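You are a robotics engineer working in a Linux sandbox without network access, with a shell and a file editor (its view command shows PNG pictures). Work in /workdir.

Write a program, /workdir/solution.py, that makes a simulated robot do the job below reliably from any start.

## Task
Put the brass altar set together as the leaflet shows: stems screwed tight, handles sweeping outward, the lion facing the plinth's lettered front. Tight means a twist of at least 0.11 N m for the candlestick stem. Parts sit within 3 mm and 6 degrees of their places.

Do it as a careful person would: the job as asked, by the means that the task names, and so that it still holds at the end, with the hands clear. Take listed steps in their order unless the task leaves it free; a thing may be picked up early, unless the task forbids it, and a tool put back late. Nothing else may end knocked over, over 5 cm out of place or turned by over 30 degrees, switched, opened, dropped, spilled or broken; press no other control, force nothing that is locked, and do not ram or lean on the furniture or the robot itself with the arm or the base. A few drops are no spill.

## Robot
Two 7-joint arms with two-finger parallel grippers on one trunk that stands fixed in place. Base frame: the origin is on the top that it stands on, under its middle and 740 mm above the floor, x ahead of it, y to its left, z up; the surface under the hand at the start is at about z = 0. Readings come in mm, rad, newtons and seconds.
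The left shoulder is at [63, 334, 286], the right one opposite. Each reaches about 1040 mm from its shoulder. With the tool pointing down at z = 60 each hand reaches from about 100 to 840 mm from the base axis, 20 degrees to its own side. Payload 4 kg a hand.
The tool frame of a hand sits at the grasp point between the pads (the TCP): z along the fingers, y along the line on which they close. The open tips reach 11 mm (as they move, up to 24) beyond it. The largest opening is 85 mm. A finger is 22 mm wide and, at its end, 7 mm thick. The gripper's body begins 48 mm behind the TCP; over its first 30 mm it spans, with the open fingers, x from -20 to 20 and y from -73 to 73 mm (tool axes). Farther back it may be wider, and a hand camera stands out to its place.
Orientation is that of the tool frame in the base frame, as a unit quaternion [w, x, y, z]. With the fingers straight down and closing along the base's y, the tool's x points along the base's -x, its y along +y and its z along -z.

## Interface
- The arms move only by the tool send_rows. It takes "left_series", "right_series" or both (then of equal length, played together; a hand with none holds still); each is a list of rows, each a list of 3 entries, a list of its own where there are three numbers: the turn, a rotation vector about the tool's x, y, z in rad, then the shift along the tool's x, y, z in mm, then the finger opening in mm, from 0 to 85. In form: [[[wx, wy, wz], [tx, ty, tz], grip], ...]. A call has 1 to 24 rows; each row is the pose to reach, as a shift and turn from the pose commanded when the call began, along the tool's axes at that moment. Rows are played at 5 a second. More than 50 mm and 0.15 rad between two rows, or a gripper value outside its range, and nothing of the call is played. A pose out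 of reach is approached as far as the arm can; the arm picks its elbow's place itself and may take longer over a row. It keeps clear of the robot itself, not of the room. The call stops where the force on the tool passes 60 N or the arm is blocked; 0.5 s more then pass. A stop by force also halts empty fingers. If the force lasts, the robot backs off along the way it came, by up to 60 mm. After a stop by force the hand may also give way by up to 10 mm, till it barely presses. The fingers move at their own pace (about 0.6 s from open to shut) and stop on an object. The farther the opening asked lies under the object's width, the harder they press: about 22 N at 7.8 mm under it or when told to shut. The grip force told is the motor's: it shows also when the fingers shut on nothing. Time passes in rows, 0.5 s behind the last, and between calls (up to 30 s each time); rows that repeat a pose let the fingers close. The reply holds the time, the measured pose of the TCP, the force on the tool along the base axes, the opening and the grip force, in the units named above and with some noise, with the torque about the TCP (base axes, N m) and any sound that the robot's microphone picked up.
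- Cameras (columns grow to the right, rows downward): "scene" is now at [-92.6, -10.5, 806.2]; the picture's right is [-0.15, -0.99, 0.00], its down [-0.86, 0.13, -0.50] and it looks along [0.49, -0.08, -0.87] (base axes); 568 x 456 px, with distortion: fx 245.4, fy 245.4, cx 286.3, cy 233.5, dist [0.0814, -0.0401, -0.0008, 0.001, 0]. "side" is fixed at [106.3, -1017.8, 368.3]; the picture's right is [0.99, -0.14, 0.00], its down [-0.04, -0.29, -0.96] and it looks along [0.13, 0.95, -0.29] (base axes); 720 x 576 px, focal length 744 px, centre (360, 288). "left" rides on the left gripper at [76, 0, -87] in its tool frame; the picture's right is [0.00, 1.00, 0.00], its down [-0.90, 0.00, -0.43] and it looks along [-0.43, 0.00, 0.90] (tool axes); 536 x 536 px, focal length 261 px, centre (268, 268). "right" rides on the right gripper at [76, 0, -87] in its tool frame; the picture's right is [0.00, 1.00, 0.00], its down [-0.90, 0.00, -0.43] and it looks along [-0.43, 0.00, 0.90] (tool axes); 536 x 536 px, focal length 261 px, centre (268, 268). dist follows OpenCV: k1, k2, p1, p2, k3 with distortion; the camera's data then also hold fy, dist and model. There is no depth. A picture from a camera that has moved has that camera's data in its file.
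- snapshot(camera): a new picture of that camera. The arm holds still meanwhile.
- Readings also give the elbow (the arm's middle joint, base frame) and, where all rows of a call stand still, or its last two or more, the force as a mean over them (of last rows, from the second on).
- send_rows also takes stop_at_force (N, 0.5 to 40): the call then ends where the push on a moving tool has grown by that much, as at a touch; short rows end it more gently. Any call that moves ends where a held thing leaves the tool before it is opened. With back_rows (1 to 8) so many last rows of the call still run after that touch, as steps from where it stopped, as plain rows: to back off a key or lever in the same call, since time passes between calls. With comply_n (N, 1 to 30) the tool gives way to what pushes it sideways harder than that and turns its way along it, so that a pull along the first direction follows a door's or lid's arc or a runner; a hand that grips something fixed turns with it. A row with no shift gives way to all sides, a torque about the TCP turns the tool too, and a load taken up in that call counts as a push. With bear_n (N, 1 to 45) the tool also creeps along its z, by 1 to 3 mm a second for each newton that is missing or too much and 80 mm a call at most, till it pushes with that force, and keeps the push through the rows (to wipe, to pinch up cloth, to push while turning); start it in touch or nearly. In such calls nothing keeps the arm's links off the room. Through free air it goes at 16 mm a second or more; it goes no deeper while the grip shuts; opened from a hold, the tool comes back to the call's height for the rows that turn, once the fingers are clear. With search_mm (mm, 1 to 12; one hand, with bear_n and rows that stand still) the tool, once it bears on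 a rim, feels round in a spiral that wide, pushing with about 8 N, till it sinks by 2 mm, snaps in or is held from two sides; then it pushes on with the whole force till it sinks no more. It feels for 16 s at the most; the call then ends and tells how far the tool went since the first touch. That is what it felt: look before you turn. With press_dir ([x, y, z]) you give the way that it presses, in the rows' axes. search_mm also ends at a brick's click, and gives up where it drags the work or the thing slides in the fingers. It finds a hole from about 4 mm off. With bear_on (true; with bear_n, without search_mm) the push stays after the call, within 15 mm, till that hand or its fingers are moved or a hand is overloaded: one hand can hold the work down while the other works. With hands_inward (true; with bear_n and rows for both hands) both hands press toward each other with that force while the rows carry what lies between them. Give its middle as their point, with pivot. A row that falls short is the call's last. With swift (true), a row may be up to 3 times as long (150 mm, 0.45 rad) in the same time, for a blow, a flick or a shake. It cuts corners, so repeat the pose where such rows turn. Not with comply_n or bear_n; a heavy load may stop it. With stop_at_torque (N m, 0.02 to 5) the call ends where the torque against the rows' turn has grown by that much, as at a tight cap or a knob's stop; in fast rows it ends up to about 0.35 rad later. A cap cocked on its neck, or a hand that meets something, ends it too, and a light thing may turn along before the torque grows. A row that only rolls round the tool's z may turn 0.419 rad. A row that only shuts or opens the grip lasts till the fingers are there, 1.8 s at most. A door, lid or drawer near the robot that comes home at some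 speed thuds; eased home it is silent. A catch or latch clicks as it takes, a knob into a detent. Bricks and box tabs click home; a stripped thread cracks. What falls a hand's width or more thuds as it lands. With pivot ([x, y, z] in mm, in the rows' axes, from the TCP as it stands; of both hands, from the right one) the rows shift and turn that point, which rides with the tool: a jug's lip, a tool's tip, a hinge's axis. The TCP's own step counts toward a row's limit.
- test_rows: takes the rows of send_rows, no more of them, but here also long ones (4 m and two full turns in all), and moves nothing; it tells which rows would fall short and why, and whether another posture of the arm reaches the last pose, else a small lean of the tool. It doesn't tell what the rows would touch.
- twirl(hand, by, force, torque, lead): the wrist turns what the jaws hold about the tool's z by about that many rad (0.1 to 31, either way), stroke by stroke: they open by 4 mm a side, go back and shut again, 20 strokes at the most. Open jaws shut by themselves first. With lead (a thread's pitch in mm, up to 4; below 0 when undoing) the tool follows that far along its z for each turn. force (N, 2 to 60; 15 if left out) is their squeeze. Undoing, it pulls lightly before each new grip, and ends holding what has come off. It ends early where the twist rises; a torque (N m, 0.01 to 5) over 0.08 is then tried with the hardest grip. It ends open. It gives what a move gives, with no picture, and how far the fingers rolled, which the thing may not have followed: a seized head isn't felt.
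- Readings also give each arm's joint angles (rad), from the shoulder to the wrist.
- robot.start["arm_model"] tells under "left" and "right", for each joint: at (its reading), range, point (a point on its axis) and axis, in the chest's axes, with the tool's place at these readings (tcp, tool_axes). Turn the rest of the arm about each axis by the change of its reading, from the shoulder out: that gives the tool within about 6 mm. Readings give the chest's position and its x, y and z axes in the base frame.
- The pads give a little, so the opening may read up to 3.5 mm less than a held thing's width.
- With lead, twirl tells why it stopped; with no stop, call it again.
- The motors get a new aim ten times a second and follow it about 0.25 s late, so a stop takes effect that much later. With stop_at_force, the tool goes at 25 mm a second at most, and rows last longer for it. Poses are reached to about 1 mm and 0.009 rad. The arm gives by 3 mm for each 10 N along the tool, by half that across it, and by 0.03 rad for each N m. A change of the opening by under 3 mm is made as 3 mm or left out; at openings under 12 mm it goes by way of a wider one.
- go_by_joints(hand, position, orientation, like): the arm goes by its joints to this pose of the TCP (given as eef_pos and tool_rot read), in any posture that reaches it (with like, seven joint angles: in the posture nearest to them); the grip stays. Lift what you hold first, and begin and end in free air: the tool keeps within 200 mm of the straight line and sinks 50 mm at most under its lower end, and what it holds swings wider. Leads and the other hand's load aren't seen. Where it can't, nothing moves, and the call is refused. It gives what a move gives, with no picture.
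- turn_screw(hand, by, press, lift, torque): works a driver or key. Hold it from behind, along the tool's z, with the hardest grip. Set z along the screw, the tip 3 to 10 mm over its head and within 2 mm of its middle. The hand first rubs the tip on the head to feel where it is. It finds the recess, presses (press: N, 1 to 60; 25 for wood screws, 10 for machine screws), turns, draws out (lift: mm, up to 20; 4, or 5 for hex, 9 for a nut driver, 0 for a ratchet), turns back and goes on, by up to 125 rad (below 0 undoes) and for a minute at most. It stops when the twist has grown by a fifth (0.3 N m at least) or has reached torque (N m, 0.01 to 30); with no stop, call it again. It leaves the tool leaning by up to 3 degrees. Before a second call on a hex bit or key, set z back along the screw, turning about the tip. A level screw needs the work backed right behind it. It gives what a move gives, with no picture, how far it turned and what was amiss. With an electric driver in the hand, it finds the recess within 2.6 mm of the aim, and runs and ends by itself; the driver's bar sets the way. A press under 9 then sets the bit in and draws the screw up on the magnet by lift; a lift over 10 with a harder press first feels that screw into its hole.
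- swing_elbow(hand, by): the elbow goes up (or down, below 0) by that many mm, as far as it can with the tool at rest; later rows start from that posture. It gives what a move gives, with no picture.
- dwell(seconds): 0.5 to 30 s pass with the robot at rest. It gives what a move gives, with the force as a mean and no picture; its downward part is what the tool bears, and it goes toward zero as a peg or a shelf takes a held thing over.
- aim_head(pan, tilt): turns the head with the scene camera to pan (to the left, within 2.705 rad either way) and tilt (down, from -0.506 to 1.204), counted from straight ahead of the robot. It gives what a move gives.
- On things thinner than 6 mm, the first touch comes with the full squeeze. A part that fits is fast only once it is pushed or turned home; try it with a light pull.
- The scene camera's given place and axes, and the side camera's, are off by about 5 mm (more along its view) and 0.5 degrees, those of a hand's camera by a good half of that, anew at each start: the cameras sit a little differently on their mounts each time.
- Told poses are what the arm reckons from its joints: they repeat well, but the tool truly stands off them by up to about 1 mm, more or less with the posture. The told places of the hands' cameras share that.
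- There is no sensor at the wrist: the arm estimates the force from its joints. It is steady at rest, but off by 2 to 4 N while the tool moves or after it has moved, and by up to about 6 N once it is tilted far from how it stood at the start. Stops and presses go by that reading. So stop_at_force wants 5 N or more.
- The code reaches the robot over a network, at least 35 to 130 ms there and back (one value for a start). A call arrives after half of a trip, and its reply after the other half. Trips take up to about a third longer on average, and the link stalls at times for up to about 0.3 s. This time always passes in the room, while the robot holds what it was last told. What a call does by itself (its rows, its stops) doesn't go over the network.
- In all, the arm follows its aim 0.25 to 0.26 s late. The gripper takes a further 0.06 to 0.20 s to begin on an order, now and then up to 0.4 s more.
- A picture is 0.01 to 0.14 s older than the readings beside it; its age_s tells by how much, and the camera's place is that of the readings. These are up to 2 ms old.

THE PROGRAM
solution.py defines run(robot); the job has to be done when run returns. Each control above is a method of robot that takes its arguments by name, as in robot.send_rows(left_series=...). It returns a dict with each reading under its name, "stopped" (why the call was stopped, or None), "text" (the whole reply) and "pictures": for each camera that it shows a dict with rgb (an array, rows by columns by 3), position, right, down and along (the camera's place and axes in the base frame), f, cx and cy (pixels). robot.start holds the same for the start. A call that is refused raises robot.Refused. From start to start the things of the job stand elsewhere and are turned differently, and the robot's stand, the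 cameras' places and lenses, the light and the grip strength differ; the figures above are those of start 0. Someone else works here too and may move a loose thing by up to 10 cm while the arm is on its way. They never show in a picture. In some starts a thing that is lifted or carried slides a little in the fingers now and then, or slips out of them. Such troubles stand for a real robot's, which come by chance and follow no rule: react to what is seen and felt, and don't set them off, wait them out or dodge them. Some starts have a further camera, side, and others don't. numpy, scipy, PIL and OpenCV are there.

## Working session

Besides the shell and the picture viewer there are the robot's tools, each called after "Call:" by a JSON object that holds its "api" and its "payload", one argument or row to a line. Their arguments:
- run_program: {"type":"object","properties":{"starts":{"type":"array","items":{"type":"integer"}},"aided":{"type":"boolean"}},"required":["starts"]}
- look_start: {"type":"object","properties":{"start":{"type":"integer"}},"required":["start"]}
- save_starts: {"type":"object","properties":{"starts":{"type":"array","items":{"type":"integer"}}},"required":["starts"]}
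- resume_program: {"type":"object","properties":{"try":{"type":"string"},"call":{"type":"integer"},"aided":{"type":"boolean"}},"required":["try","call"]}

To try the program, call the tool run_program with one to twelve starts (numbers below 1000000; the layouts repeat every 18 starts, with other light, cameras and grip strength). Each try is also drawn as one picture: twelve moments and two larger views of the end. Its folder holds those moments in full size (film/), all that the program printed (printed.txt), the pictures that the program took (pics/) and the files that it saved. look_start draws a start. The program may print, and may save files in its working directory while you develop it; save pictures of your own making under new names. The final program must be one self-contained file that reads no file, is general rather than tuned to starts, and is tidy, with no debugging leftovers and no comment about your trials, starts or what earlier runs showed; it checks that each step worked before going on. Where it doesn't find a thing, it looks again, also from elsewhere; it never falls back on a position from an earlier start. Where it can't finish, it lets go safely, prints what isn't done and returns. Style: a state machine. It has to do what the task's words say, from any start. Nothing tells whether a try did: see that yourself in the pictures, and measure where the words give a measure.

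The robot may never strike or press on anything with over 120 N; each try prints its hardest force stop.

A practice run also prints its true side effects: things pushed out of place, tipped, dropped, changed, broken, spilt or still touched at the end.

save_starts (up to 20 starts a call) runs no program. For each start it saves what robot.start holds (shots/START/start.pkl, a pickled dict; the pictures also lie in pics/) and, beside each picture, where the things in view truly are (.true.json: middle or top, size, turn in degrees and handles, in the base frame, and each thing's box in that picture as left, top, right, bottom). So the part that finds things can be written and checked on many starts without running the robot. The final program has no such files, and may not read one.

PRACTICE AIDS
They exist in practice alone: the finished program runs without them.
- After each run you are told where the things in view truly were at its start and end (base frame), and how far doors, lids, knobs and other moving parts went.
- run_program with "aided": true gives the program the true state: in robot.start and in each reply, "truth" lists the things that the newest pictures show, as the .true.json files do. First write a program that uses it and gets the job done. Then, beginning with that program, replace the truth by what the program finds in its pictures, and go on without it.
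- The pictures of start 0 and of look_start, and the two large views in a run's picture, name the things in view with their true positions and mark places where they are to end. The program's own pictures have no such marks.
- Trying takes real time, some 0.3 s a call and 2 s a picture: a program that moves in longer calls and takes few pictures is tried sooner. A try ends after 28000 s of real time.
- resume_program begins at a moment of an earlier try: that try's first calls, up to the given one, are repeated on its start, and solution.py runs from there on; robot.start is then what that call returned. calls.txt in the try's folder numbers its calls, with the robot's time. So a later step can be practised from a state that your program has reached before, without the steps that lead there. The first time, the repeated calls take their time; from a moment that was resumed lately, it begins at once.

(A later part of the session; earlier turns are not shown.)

View /workdir/v/a.png

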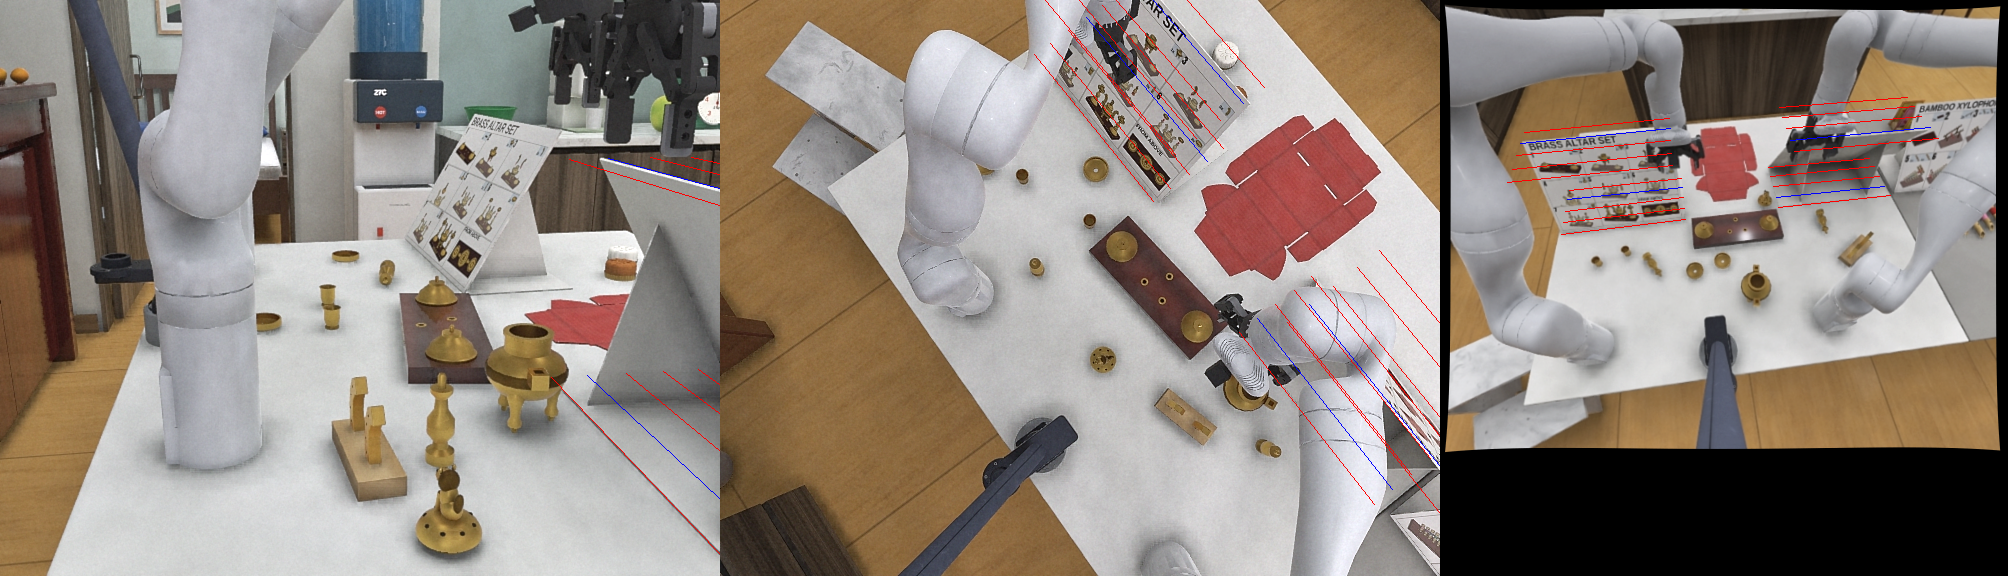

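```bash
cd /workdir && ls -la . src dev runs && cat src/a_head.py src/b_mesh.py
```

```text
.:
total 52
drwxr-xr-x  9 agent agent 4096 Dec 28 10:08 .
drwxr-xr-x 22 root  root  4096 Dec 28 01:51 ..
drwxr-xr-x  2 agent agent 4096 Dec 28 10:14 dev
drwxr-xr-x  2 agent agent 4096 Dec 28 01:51 pics
drwxr-xr-x  7 agent agent 4096 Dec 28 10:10 runs
drwxr-xr-x 20 agent agent 4096 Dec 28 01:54 shots
-rw-r--r--  1 agent agent 6862 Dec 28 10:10 solution.py
drwxr-xr-x  2 agent agent 4096 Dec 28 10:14 src
drwxr-xr-x  3 agent agent 4096 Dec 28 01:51 start0
-rw-r--r--  1 agent agent  585 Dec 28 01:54 tools_list.py
drwxr-xr-x  2 agent agent 4096 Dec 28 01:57 v

dev:
total 48
drwxr-xr-x 2 agent agent 4096 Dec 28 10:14 .
drwxr-xr-x 9 agent agent 4096 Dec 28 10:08 ..
-rw-r--r-- 1 agent agent 4159 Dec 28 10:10 base0.py
-rw-r--r-- 1 agent agent 1551 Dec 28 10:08 env.py
-rw-r--r-- 1 agent agent 3836 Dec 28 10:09 fitshape.py
-rw-r--r-- 1 agent agent  891 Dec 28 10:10 guard.py
-rw-r--r-- 1 agent agent  838 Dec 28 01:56 mont.py
-rw-r--r-- 1 agent agent 1178 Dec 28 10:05 rect.py
-rw-r--r-- 1 agent agent 3402 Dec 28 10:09 shapes0.py
-rw-r--r-- 1 agent agent  880 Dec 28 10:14 t_side.py
-rw-r--r-- 1 agent agent 1812 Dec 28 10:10 x1.py

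runs:
total 28
drwxr-xr-x 7 agent agent 4096 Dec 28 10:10 .
drwxr-xr-x 9 agent agent 4096 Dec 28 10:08 ..
drwxr-xr-x 4 agent agent 4096 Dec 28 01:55 002_start9
drwxr-xr-x 4 agent agent 4096 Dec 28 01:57 003_start9
drwxr-xr-x 4 agent agent 4096 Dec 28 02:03 004_start2
drwxr-xr-x 4 agent agent 4096 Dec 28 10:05 005_start9
drwxr-xr-x 4 agent agent 4096 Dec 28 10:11 006_start9

src:
total 56
drwxr-xr-x 2 agent agent  4096 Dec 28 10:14 .
drwxr-xr-x 9 agent agent  4096 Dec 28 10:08 ..
-rw-r--r-- 1 agent agent  1858 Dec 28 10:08 a_head.py
-rw-r--r-- 1 agent agent  4010 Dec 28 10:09 b_mesh.py
-rw-r--r-- 1 agent agent  5572 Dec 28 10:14 c_models.py
-rw-r--r-- 1 agent agent 16901 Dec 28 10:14 d_vision.py
-rw-r--r-- 1 agent agent  9854 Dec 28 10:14 e_motion.py
"""Assemble the brass altar set: urn, handles, lion lid, stems, drip pans and sockets, in the leaflet's order.

Every part has a 3D model whose edges are fitted to the hand cameras' pictures, on the table, in the fingers and
in its place. Grasps and paths are chosen against a model of the hands, the arms and the things on the table.
A state machine (class Assembly) takes each part through look, pick, fit and check, and starts it over when a
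check fails. Lengths are in mm, angles in rad, poses are 4 x 4 matrices in the base frame.
"""
import itertools

import cv2
import numpy as np
from scipy.spatial import ConvexHull
from scipy.spatial.transform import Rotation

UP = np.array([0.0, 0.0, 1.0])
HANDS = ("left", "right")


# ---------------------------------------------------------------- poses

def pose(position=(0, 0, 0), turn=(0, 0, 0)):
    """Pose from a position and a rotation vector or matrix."""
    T = np.eye(4)
    T[:3, :3] = turn if np.ndim(turn) == 2 else Rotation.from_rotvec(np.array(turn, float)).as_matrix()
    T[:3, 3] = position
    return T


def shift(x=0.0, y=0.0, z=0.0):
    return pose((x, y, z))


def spin(x=0.0, y=0.0, z=0.0):
    return pose(turn=(x, y, z))


def inverse(T):
    return pose(-T[:3, :3].T @ T[:3, 3], T[:3, :3].T)


def place(T, points):
    return np.asarray(points, float) @ T[:3, :3].T + T[:3, 3]


def turn_of(T):
    return Rotation.from_matrix(T[:3, :3]).as_rotvec()


def yaw_of(T):
    return np.arctan2(T[1, 0], T[0, 0])


def lean_of(T):
    """Angle between a pose's z axis and the vertical."""
    return np.arccos(np.clip(T[2, 2], -1, 1))


def norm(v):
    return np.linalg.norm(v, axis=-1)


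def unit(v):
    return v / np.maximum(norm(v), 1e-12)[..., None]


def wrap(angle):
    return (angle + np.pi) % (2 * np.pi) - np.pi


def distance(A, B):
    return norm(A[:3, 3] - B[:3, 3])


# ---------------------------------------------------------------- meshes

class Solid:
    """A closed surface through a series of rings; capped at both ends unless the series is a loop."""

    def __init__(self, rings, loop=False):
        self.rings = np.asarray(rings, float)
        count, n = self.rings.shape[:2]
        index = np.arange(count * n).reshape(count, n)
        below, above = (index, np.roll(index, -1, 0)) if loop else (index[:-1], index[1:])
        faces = [np.stack([below, np.roll(below, -1, 1), np.roll(above, -1, 1)], -1),
                 np.stack([below, np.roll(above, -1, 1), above], -1)]
        if not loop:
            faces += [np.stack([np.roll(index[0], -1), index[0], np.full(n, count * n)], -1),
                      np.stack([index[-1], np.roll(index[-1], -1), np.full(n, count * n + 1)], -1)]
        self.points = np.vstack([self.rings.reshape(-1, 3), self.rings[[0, -1]].mean(1)])
        self.faces = np.vstack([f.reshape(-1, 3) for f in faces])
        if np.linalg.det(self.points[self.faces]).sum() < 0:
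            self.faces = self.faces[:, ::-1]


def lathe(profile, at=np.eye(4), sides=40, loop=False):
    """A turned solid from its (radius, height) profile."""
    a = np.arange(sides) * 2 * np.pi / sides
    return Solid([place(at, np.c_[r * np.cos(a), r * np.sin(a), np.full(sides, z)]) for r, z in profile], loop)


def block(sections, at=np.eye(4)):
    """A solid of rectangular sections, each (half length, half width, height)."""
    return Solid([place(at, [(-x, -y, z), (x, -y, z), (x, y, z), (-x, y, z)]) for x, y, z in sections])


def egg(centre, radii, pitch=0.0, sides=14):
    a = np.linspace(0.2, np.pi - 0.2, sides // 2 + 1)
    return lathe(np.c_[np.sin(a), -np.cos(a)], pose(centre, (pitch, 0, 0)) @ np.diag([*radii, 1]), sides)


class Shape:
    """Solids joined into one rigid thing, with points along all edges and over the surface."""

    def __init__(self, *solids, spacing=1.5):
        self.solids = solids
        starts = np.cumsum([0] + [len(s.points) for s in solids])
        self.points = np.vstack([s.points for s in solids])
        self.faces = np.vstack([s.faces + start for s, start in zip(solids, starts)])
        self.corners = self.points[self.faces]
        areas = np.cross(self.corners[:, 1] - self.corners[:, 0], self.corners[:, 2] - self.corners[:, 0])
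        self.normals = unit(areas)
        self.low, self.high = self.points.min(0), self.points.max(0)
        self.middle = (self.low + self.high) / 2
        self.radius = norm(self.points - self.middle).max()
        self.slabs = [s.rings[i:i + 2].reshape(-1, 3) for s in solids for i in range(len(s.rings) - 1)]

        ends = np.sort(np.stack([self.faces, np.roll(self.faces, -1, 1)], -1).reshape(-1, 2), 1)
        order = np.lexsort(ends.T)
        ends, sides = ends[order[::2]], (order // 3).reshape(-1, 2)
        bend = (self.normals[sides[:, 0]] * self.normals[sides[:, 1]]).sum(1)
        ends, sides, bend = ends[bend < 0.99999], sides[bend < 0.99999], bend[bend < 0.99999]
        span = self.points[ends[:, 1]] - self.points[ends[:, 0]]
        counts = np.ceil(norm(span) / spacing).astype(int)
        edge = np.repeat(np.arange(len(ends)), counts)
        along = np.concatenate([(np.arange(c) + 0.5) / c for c in counts])
        self.edge_points = self.points[ends[edge, 0]] + span[edge] * along[:, None]
        self.dev_ends, self.dev_along = ends[edge], along
        self.edge_ways, self.edge_sides, self.edge_sharp = unit(span)[edge], sides[edge], bend[edge] < 0.7

        random = np.random.default_rng(0)
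        weights = norm(areas)
        picks = random.choice(len(weights), int(weights.sum() / spacing ** 2 / 4) + 1, p=weights / weights.sum())
        skin = np.einsum("ij,ijk->ik", random.dirichlet((1, 1, 1), len(picks)), self.corners[picks])
        cloud = np.vstack([self.points, self.edge_points, skin])
        self.cloud = cloud[np.unique(np.round(cloud / (2.5 * spacing)), axis=0, return_index=True)[1]]
```

```bash
cd /workdir && cat src/c_models.py src/d_vision.py
```

```text
# ---------------------------------------------------------------- the hand

TOOL_DOWN = spin(y=np.pi)
CAMERA = pose((76.3, 0, -86.8), np.array([[0, 1, 0], [-0.90283, 0, -0.43], [-0.43, 0, 0.90283]]).T)


def tip_reach(opening):
    """How far the finger tips stand beyond the TCP."""
    return np.sqrt(57.15 ** 2 - (opening / 2 - 6.2) ** 2) - 33.15


def hand_boxes(opening):
    """Boxes (pose, half sizes) in the tool frame that cover the hand; the first two are the pads."""
    def box(x0, x1, y0, y1, z0, z1):
        return shift((x0 + x1) / 2, (y0 + y1) / 2, (z0 + z1) / 2), np.abs([x1 - x0, y1 - y0, z1 - z0]) / 2

    def link(y0, z0, y1, z1, width, thickness):
        return (pose((0, (y0 + y1) / 2, (z0 + z1) / 2), (np.arctan2(y0 - y1, z1 - z0), 0, 0)),
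                np.array([width, thickness, np.hypot(y1 - y0, z1 - z0) + thickness]) / 2)

    half, tip = opening / 2, tip_reach(opening)
    fingers = [(box(-11, 11, s * half, s * (half + 7), tip - 37.5, tip),
                box(-7.5, 7.5, s * (half + 7), s * (half + 13), tip - 38, tip - 6),
                link(s * (half + 7), tip - 42, s * (half + 26), tip - 51, 29, 13),
                link(s * (half + 26), tip - 51, s * (61 + opening / 14), -65 - opening / 4, 29, 13),
                link(s * (half + 7), tip - 43, s * 12.7, -78, 37, 13)) for s in (-1, 1)]
    return [*itertools.chain(*zip(*fingers)),
            box(-16, 16, -43, 43, -100, -48), box(-38, 38, -38, 38, -190, -98), box(-46, 46, -46, 46, -355, -190),
            box(-58, -33, -16, 16, -123, -82), box(60, 98, -15, 15, -117, -82), box(30, 62, -6, 6, -128, -102),
            box(35, 82, -47, 47, -178, -128)]


def hand_screens(tool, opening, margin=1.2):
    """The fingers and the palm as things that hide what lies behind them."""
    solids = [block([(x + margin, y + margin, -z - margin), (x + margin, y + margin, z + margin)], T)
              for T, (x, y, z) in hand_boxes(opening)[:11]]
    return [Thing("hand", tool, Shape(*solids, spacing=50))]


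# ---------------------------------------------------------------- the parts (front is -y, z is up when assembled)

PLINTH_TOP, FOOT_X, FOOT_TOP, LEG_CIRCLE = 22.0, 110.0, 52.0, 30.0
PIN_LENGTH, LUG_X, LUG_TOP, URN_TOP, PLUG_LENGTH, STEM_SHOULDER, PAN_FLOOR = 8.0, 49.0, 78.0, 102.0, 6.0, 77.0, 3.0
LEGS = [spin(z=a) @ shift(LEG_CIRCLE) for a in np.radians([-90, 30, 150])]


def foot_solid(at):
    return lathe([(33.3, 22), (33.3, 27), (24, 38), (12, 48), (12, FOOT_TOP), (3, FOOT_TOP), (3, 59.5), (1.9, 61)], at)


def plinth_solids():
    rings = [lathe([(7.6, 21), (7.6, 22.4), (3.85, 22.4), (3.85, 22.05)], leg, 20) for leg in LEGS]
    return [block([(150, 55, 0), (150, 55, PLINTH_TOP)]), foot_solid(shift(-FOOT_X)), foot_solid(shift(FOOT_X)), *rings]


def urn_solids():
    body = lathe([(14, 32), (30.3, 37.6), (38.2, 47.9), (41.7, 55.5), (41.7, 68), (37.6, 73), (24, 82), (24, 98.1),
                  (26, 99), (26, URN_TOP), (19.9, URN_TOP), (19.9, 66), (14, 56), (6, 51)])
    leg = [(2.2, 0), (3.2, 1.2), (3.2, PIN_LENGTH), (7, PIN_LENGTH), (7, 12.7), (4.7, 17), (6.3, 29.8), (9.4, 40), (6.4, 46)]
    lug = [(9.8, 8.3, 62.3), (9.8, 8.3, LUG_TOP), (4.5, 4.5, LUG_TOP), (4.5, 4.5, 66)]
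    return [body, *(lathe(leg, at, 16) for at in LEGS), block(lug, shift(-LUG_X)), block(lug, shift(LUG_X))]


def handle_solids(at=np.eye(4)):
    """The handle sweeps toward +x; its origin is where the tenon leaves it."""
    sections = [(8.6, 0, -7.6, 0), (4.5, 20, -9, 22.5), (7, 34, -6, 42), (12, 43, 0, 54), (23.3, 49.3, 14, 62)]
    blade = Solid([place(at, [(a, -6, b), (c, -6, d), (c, 6, d), (a, 6, b)]) for a, b, c, d in sections])
    return [blade, block([(2.7, 2.7, -10.5), (4, 4, -8.4), (4, 4, 1)], at)]


def lid_solids():
    dome = lathe([(18.5, 0), (19.5, PLUG_LENGTH), (26.5, PLUG_LENGTH), (26.5, 9.2), (23.5, 14.8), (18.3, 19.4), (8.1, 23.5)])
    lion = [egg((0, 3.4, 30.4), (8.7, 10.1, 8.4)), egg((0, -1.2, 40.6), (6.7, 6.3, 9.9)),
            egg((0, -1.7, 52.1), (9.3, 6.8, 8.4)), egg((0, -6, 52.5), (7.8, 7.1, 6.6)),
            egg((0, -12.5, 50.1), (4.1, 3.1, 3.8)), egg((0, 13.5, 40.2), (3.7, 3.8, 8.7), -0.29)]
    for side in (-1, 1):
        lion += [egg((6 * side, -4.5, 60.2), (2.1, 1.2, 3.2), sides=8),
                 lathe([(2.6, 0), (2.6, 19.3)], pose((4.9 * side, -9.4, 22.4), (-0.177, 0, 0)), 8)]
    vents = [egg((19.85 * np.cos(a), 19.85 * np.sin(a), 17.2), (2.3, 2.3, 1.2), sides=8) for a in np.arange(8) * np.pi / 4]
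    return [dome, *lion, *vents]


RACK_SLOTS = [shift(-40, 0, 20), shift(25, 0, 20)]
STAND = block([(60, 22.5, 0), (60, 22.5, 20)])
SHAPES = {
    "plinth": Shape(*plinth_solids()),
    "foot": Shape(foot_solid(np.eye(4))),
    "urn": Shape(*urn_solids()),
    "handle": Shape(*handle_solids(), spacing=1),
    "stand": Shape(STAND),
    "rack": Shape(STAND, *handle_solids(RACK_SLOTS[0]), *handle_solids(RACK_SLOTS[1])),
    "lid": Shape(*lid_solids()),
    "stem": Shape(lathe([(3.1, 10), (3.1, 0), (14, 0), (14, 11.1), (8, 15.2), (7.2, 21.3), (13.5, 30.4), (13.5, 44.3),
                         (7, 54.5), (6, 66.4), (10.9, 72.6), (10.9, STEM_SHOULDER), (3.9, STEM_SHOULDER), (3.9, 87.5),
                         (2.4, 90)]), spacing=1),
    "pan": Shape(lathe([(4.35, 0), (10, 0), (27, 4.4), (27, 12.6), (24.5, 12.6), (24.5, 4.8), (4.35, PAN_FLOOR)],
                       loop=True)),
    "socket": Shape(lathe([(4.3, 10), (4.3, 0), (10, 0), (10, 3), (9, 6), (11, 24), (12, 28), (12, 31), (10, 31),
                           (8, 14)]), spacing=1),
}
ROUND = ("stem", "pan", "socket", "foot")


# ---------------------------------------------------------------- pictures and edge fitting

class Thing:
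    """A shape at a pose."""

    def __init__(self, kind, T, shape=None):
        self.kind, self.T, self.shape = kind, T, shape or SHAPES[kind]

    @property
    def middle(self):
        return place(self.T, self.shape.middle)


def camera_pose(picture):
    axes = np.array([picture["right"], picture["down"], picture["along"]], float).T
    return pose(picture["position"], Rotation.from_matrix(axes).as_matrix())


class View:
    """One picture, with the pose of its camera (x right, y down, z along the view)."""

    def __init__(self, picture, mount=None, screens=()):
        rgb = np.ascontiguousarray(picture["rgb"][..., :3])
        self.f, self.centre = picture["f"], np.array([picture["cx"], picture["cy"]]) - 0.5
        if picture.get("dist") is not None:
            K = np.array([[self.f, 0, self.centre[0]], [0, picture.get("fy", self.f), self.centre[1]], [0, 0, 1]])
            rgb = cv2.undistort(rgb, K, np.array(picture["dist"], float), None, K * [1, self.f / K[1, 1], 1] ** np.eye(3))
        self.told = camera_pose(picture)
        self.mount = np.eye(4) if mount is None else mount
        self.screens = list(screens)
        self.size = np.array(rgb.shape[1::-1])
        self.colour = rgb.astype(np.float32) / self.white(rgb)
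        red, green, blue = cv2.split(cv2.GaussianBlur(self.colour, (0, 0), 0.7))
        self.yellow = (green - blue) / (red + green + blue + 0.06)
        self.redness = (red - green) / (red + green + blue + 0.06)
        self.screened = self.silhouette(self.screens)
        self.brass = (self.yellow > 0.075) & (self.redness < 0.11 + 0.3 * self.yellow) & ~self.screened

    @staticmethod
    def white(rgb):
        """The colour of the table's top: the usual one among the bright and nearly grey pixels."""
        pixels = rgb[::4, ::4].reshape(-1, 3).astype(np.float32)
        grey = pixels[np.ptp(pixels, axis=1) < 0.22 * pixels.max(1) + 1]
        if len(grey) < 50:
            return np.float32([170, 170, 170])
        level = grey.sum(1)
        return np.maximum(np.median(grey[level >= 0.75 * np.percentile(level, 97)], axis=0), 40)

    @property
    def T(self):
        return self.told @ self.mount

    def project(self, points):
        """Pixels and depths of points."""
        local = place(inverse(self.T), points)
        return self.f * local[..., :2] / np.maximum(local[..., 2:], 1.0) + self.centre, local[..., 2]

    def inside(self, pixels, border=0):
        return ((pixels >= border) & (pixels <= self.size - 1 - border)).all(-1)

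    def ground(self, pixels, height):
        """Where the rays through pixels meet a level plane."""
        local = (np.asarray(pixels, float) - self.centre) / self.f
        rays = np.concatenate([local, np.ones_like(local[..., :1])], -1) @ self.T[:3, :3].T
        return self.T[:3, 3] + rays * (height - self.T[2, 3]) / np.minimum(rays[..., 2:], -1e-3)

    def silhouette(self, things, corner=(0, 0), size=None):
        """Mask of things in the picture, or in a window of it."""
        mask = np.zeros(tuple(self.size if size is None else size)[::-1], np.uint8)
        for thing in things:
            slabs = thing.shape.slabs
            pixels, depth = self.project(place(thing.T, np.vstack(slabs)))
            pixels = np.clip((pixels - corner) * 8, -8e4, 8e4).round().astype(np.int32)
            start = 0
            for slab in slabs:
                span = slice(start, start + len(slab))
                start += len(slab)
                if depth[span].max() > 10:
                    cv2.fillConvexPoly(mask, cv2.convexHull(pixels[span]), 1, cv2.LINE_8, 3)
        return mask.astype(bool)

    def hidden(self, points, things):
        """Which points lie behind any of the things."""
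        eye = self.T[:3, 3]
        rays = points - eye
        lengths = norm(rays)
        hidden = np.zeros(len(points), bool)
        for thing in things:
            to_middle = thing.middle - eye
            near = np.flatnonzero(~hidden & (norm(np.cross(rays, to_middle)) < thing.shape.radius * lengths))
            if not len(near):
                continue
            back = inverse(thing.T)
            corners = thing.shape.corners - place(back, eye)
            offsets = (thing.shape.normals * corners[:, 0]).sum(1)
            corners, normals, offsets = corners[offsets < 0], thing.shape.normals[offsets < 0], offsets[offsets < 0]
            ways = (unit(rays[near]) @ thing.T[:3, :3]).astype(np.float32)
            within = np.ones((len(near), len(corners)), bool)
            for i in range(3):
                within &= ways @ np.cross(corners[:, i], corners[:, i - 1]).T.astype(np.float32) >= 0
            ray, face = np.nonzero(within)
            reach = offsets[face] / np.minimum((ways[ray] * normals[face]).sum(1), -1e-9)
            hidden[near[ray[reach < lengths[near[ray]] - 1.0]]] = True
        return hidden

    def edges(self, thing, others=(), gap=2.5):
        """Indices of a thing's edge points that show in this picture, about gap pixels apart."""
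        shape = thing.shape
        eye = place(inverse(thing.T), self.T[:3, 3])
        front = ((eye - shape.corners[:, 0]) * shape.normals).sum(1) > 0
        facing = front[shape.edge_sides].sum(1)
        index = np.flatnonzero((facing == 1) | ((facing == 2) & shape.edge_sharp))
        points = place(thing.T, shape.edge_points[index])
        pixels, depth = self.project(points)
        across = norm(np.cross(unit(shape.edge_points[index] - eye), shape.edge_ways[index]))
        keep = np.flatnonzero(self.inside(pixels, 4) & (depth > 25) & (across > 0.25))
        keep = keep[np.unique(np.round(pixels[keep] / gap) @ [1, 4096], return_index=True)[1]]
        return index[keep[~self.hidden(points[keep], [thing, *others, *self.screens])]]

    def match(self, thing, index, reach, masks=None):
        """Look across each edge point for an edge in the picture, up to reach pixels away.

        With masks (of the thing, and of other brass), only the outline counts, and only where yellow ends.
        Gives the points, how far off the edges lie (pixels), how that changes as a point moves, and a weight.
        """
        points = place(thing.T, thing.shape.edge_points[index])
        pixels, depth = self.project(points)
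        ways = unit(self.project(points + 0.1 * thing.shape.edge_ways[index] @ thing.T[:3, :3].T)[0] - pixels)
        normals = ways[:, ::-1] * [1, -1]
        steps = np.arange(-reach - 1.5, reach + 1.6, 0.5)

        def across(image, offsets):
            grids = [(pixels + side * ways)[:, None] + offsets[:, None] * normals[:, None] for side in (-1, 0, 1)]
            return sum(cv2.remap(image, grid.astype(np.float32), None, cv2.INTER_CUBIC,
                                 borderMode=cv2.BORDER_REPLICATE) for grid in grids) / 3

        if masks is None:
            profile = across(self.colour, steps)
            slope, faint = norm(profile[:, 2:] - profile[:, :-2]), 0.05
        else:
            own, other = (across(mask, np.array([-2.0, 2.0])) > 0.5 for mask in masks)
            outward = (own[:, 0].astype(int) - own[:, 1]) * ~(other & ~own).any(1)
            profile = across(self.yellow, steps) * outward[:, None]
            slope, faint = np.maximum(profile[:, :-2] - profile[:, 2:], 0), 0.015
        slope = (slope[:, :-2] + 2 * slope[:, 1:-1] + slope[:, 2:]) / 4
        before, here, after, steps = slope[:, :-2], slope[:, 1:-1], slope[:, 2:], steps[3:-3]
        merit = ((here >= before) & (here > after)) * here / (here + 1.6 * faint) * np.exp(-(steps / reach) ** 2)
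        rows, best = np.arange(len(index)), merit.argmax(1)
        before, here, after = before[rows, best], here[rows, best], after[rows, best]
        misses = steps[best] + 0.25 * (before - after) / np.minimum(before - 2 * here + after, -1e-6)
        weights = np.where(merit[rows, best] > 0, here ** 2 / (here ** 2 + faint ** 2), 0)
        towards = (normals * (pixels - self.centre)).sum(1, keepdims=True)
        slopes = np.hstack([normals * self.f, -towards]) / depth[:, None] @ self.T[:3, :3].T
        return points, np.where(weights > 0, misses, reach), slopes, weights

    def cover(self, thing, others=()):
        """Share of a thing's unhidden silhouette that is brass-coloured, and that part's area in pixels."""
        mask = self.silhouette([thing]) & ~self.screened & ~self.silhouette([o for o in others if o.kind != "plinth"])
        return self.brass[mask].sum() / max(mask.sum(), 1), mask.sum()


ON_TABLE = (1e-4, 1e-4, 0.5, 20, 20, 0.3)
COARSE, FINE = (12, 8, 5, 3, 2, 1.5, 1.5), (3, 2, 1.5, 1.5)


def fit(thing, views, freedom=ON_TABLE, reaches=FINE, others=(), axes=np.eye(3), mount=None):
    """Move a thing until its edges lie on the pictures' edges; gives the share of its edges that then match.

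    freedom holds how far it is expected to turn about and shift along the given axes. With mount, the
    correction to the pose of the views' camera is adjusted too, in place.
    """
    spread = np.array([*freedom, 0.008, 0.008, 0.008, 4, 4, 4][:6 if mount is None else 12], float)
    moved, share = np.zeros(len(spread)), 0.0
    brass = [other for other in others if other.kind in BRASS]
    for count, reach in enumerate(reaches):
        if count == 0 or reaches[count - 1] >= 3:
            shown = [(view, view.edges(thing, others)) for view in views]
            shown = [(view, index) for view, index in shown if len(index) >= 8]
            if not shown:
                return 0.0
        centre, rows, misses, weights = thing.middle, [], [], []
        for view, index in shown:
            masks = None
            if reach > 3 and thing.kind in BRASS:
                masks = [view.silhouette(things).astype(np.float32) for things in ([thing], brass)]
            points, miss, slopes, weight = view.match(thing, index, reach, masks)
            row = [np.cross(points - centre, slopes) @ axes, slopes @ axes]
            if mount is not None:
                camera = view.T
                row += [-np.cross(points - camera[:3, 3], slopes) @ camera[:3, :3], -slopes @ camera[:3, :3]]
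            rows.append(np.hstack(row))
            misses.append(miss)
            weights.append(weight)
        rows, misses, weights = np.vstack(rows), np.concatenate(misses), np.concatenate(weights)
        step = np.zeros(len(spread))
        for scale in (0.7, 0.4, 0.25):
            trust = weights / (1 + ((misses - rows @ step) / (scale * reach)) ** 2) ** 2 / max(1, reach / 2) ** 2
            weighted = rows.T * trust
            step = np.linalg.solve(weighted @ rows + np.diag(spread ** -2), weighted @ misses - moved / spread ** 2)
        moved += step
        thing.T = pose(centre + axes @ step[3:6], axes @ step[:3]) @ pose(-centre) @ thing.T
        if mount is not None:
            mount[:] = mount @ pose(step[9:], step[6:9])
        share = np.mean((np.abs(misses - rows @ step) < 0.8) * np.minimum(1, 2 * weights))
    return share


def rest_poses(kind):
    """The ways a part can lie on the table, the upright one first, each with its middle over the origin."""
    shape = SHAPES[kind]
    downs = [-UP] + [np.array(down, float) for down in OTHER_RESTS.get(kind, ())]
    poses = []
    for down in downs:
        T = pose(turn=Rotation.align_vectors(-UP, down)[0].as_matrix()) if down[2] < 1 else spin(y=np.pi)
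        poses.append(pose(-place(T, shape.middle) * [1, 1, 0] - place(T, shape.points)[:, 2].min() * UP) @ T)
    return poses if kind != "foot" else [np.eye(4)]


def yaw_choices(kind, rest, count=24):
    return [0.0] if kind in ROUND and abs(rest[2, 2]) > 0.99 else np.arange(count) * 2 * np.pi / count


def guesses(view, kinds, known, near=None):
    """Things whose silhouettes are like the brass patches that the known things don't account for."""
    explained = cv2.dilate(view.silhouette(known).astype(np.uint8), np.ones((5, 5), np.uint8)).astype(bool)
    mask = cv2.morphologyEx(view.brass.astype(np.uint8), cv2.MORPH_CLOSE, np.ones((3, 3), np.uint8)) & ~explained
    _, labels, boxes, centres = cv2.connectedComponentsWithStats(mask.astype(np.uint8))
    blind = view.screened | explained
    found = []
    for label in range(1, len(boxes)):
        spot = view.ground(centres[label], 20)
        scale = view.f / max(view.project(spot)[1], 1)
        if not (150 < boxes[label, 4] / scale ** 2 < 16000 and boxes[label, 4] > 25 and on_table(spot)) or (
                near is not None and norm(spot[:2] - near[:2]) > 200):
            continue
        corner = np.maximum(centres[label] - 110 * scale, 0).astype(int)
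        end = np.minimum(centres[label] + 110 * scale, view.size).astype(int)
        window = np.s_[corner[1]:end[1], corner[0]:end[0]]
        patch, seen = labels[window] == label, ~blind[window]
        ranked = []
        for kind in kinds:
            for rest in RESTS[kind]:
                ratio = boxes[label, 4] / scale ** 2 / SHAPES[kind].radius ** 2
                if not 0.25 < ratio < 4.5:
                    continue
                height = place(rest, SHAPES[kind].middle)[2]
                tries = []
                for yaw in yaw_choices(kind, rest):
                    thing = Thing(kind, pose(view.ground(centres[label], height) * [1, 1, 0], (0, 0, yaw)) @ rest)
                    drawn = view.silhouette([thing], corner, end - corner)
                    moments = cv2.moments((drawn & seen).astype(np.uint8))
                    if not moments["m00"]:
                        continue
                    middle = np.array([moments["m10"], moments["m01"]]) / moments["m00"] + corner
                    thing.T = pose(view.ground(centres[label], height) - view.ground(middle, height)) @ thing.T
                    drawn = np.roll(drawn, np.round(centres[label] - middle).astype(int), (1, 0)) & seen
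                    tries.append(((drawn & patch).sum() / (drawn | patch).sum(), yaw, thing))
                tries.sort(key=lambda entry: -entry[0])
                ranked += tries[:1] + [t for t in tries if abs(wrap(t[1] - tries[0][1])) > 1.5][:1]
        ranked.sort(key=lambda entry: -entry[0])
        found += [thing for overlap, _, thing in ranked[:4] if overlap > max(0.5, ranked[0][0] - 0.15)]
    return found


def alike(a, b, reach=4.0):
    """Whether two things are the same kind in nearly the same pose."""
    between = inverse(a.T) @ b.T
    angle = lean_of(between) if a.kind in ROUND else norm(turn_of(between))
    return a.kind == b.kind and norm(a.middle - b.middle) < reach and angle < 0.2


def evidence(thing, views, others=(), reaches=COARSE):
    """Fit a guess and tell how well the pictures bear it out, from 0 to 1."""
    views = [view for view in views if view.inside(view.project(thing.middle)[0], 6)]
    views = sorted(views, key=lambda view: norm(view.T[:3, 3] - thing.middle))[:5]
    share = fit(thing, views, ON_TABLE, reaches, others)
    covers = np.array([view.cover(thing, others) for view in views]).reshape(-1, 2)
    return share * min(1.0, np.average(covers[:, 0], weights=covers[:, 1] + 1e-6) / 0.85) ** 2 if share else 0.0


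def detect(views, kinds, known=(), near=None):
    """Things of these kinds that the pictures show besides the known ones, the surest first."""
    tried, rated = [], []
    hiding = [thing for thing in known if thing.kind != "leaflet"]
    for view in views:
        for thing in guesses(view, kinds, hiding, near):
            if not any(alike(thing, other, 5) for other in tried):
                tried += [Thing(thing.kind, thing.T), thing]
                thing.score = evidence(thing, views, known)
                rated.append(thing)
    found = []
    for thing in sorted(rated, key=lambda thing: -thing.score):
        if thing.score > 0.4 and all(norm((thing.middle - other.middle)[:2]) > 22 for other in found):
            found.append(thing)
    return found


def detect_plinth(views):
    """The plinth, from two candlestick feet the right way apart; its three holes tell its front."""
    feet = [thing.T[:3, 3] for view in views for thing in guesses(view, ["foot"], ())]
    rated = []
    for a, b in itertools.permutations(feet, 2):
        plinth = Thing("plinth", pose((a + b) / 2, (0, 0, np.arctan2(*(b - a)[1::-1]))))
        if abs(norm(b - a) - 2 * FOOT_X) < 15 and not any(alike(plinth, other, 15) for _, other in rated):
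            rated.append((fit(plinth, views, reaches=(8, 6, 4, 3, 2, 2)), plinth))
    share, plinth = max(rated, key=lambda entry: entry[0], default=(0, None))
    return plinth if share > 0.3 else None


def on_table(point):
    return -60 < point[0] < 620 and abs(point[1]) < 800


BRASS = ("urn", "handle", "lid", "stem", "pan", "socket", "foot", "rack", "stand")
OTHER_RESTS = {"stem": [(1, 0, 0.02)]}
RESTS = {kind: rest_poses(kind) for kind in BRASS}
```

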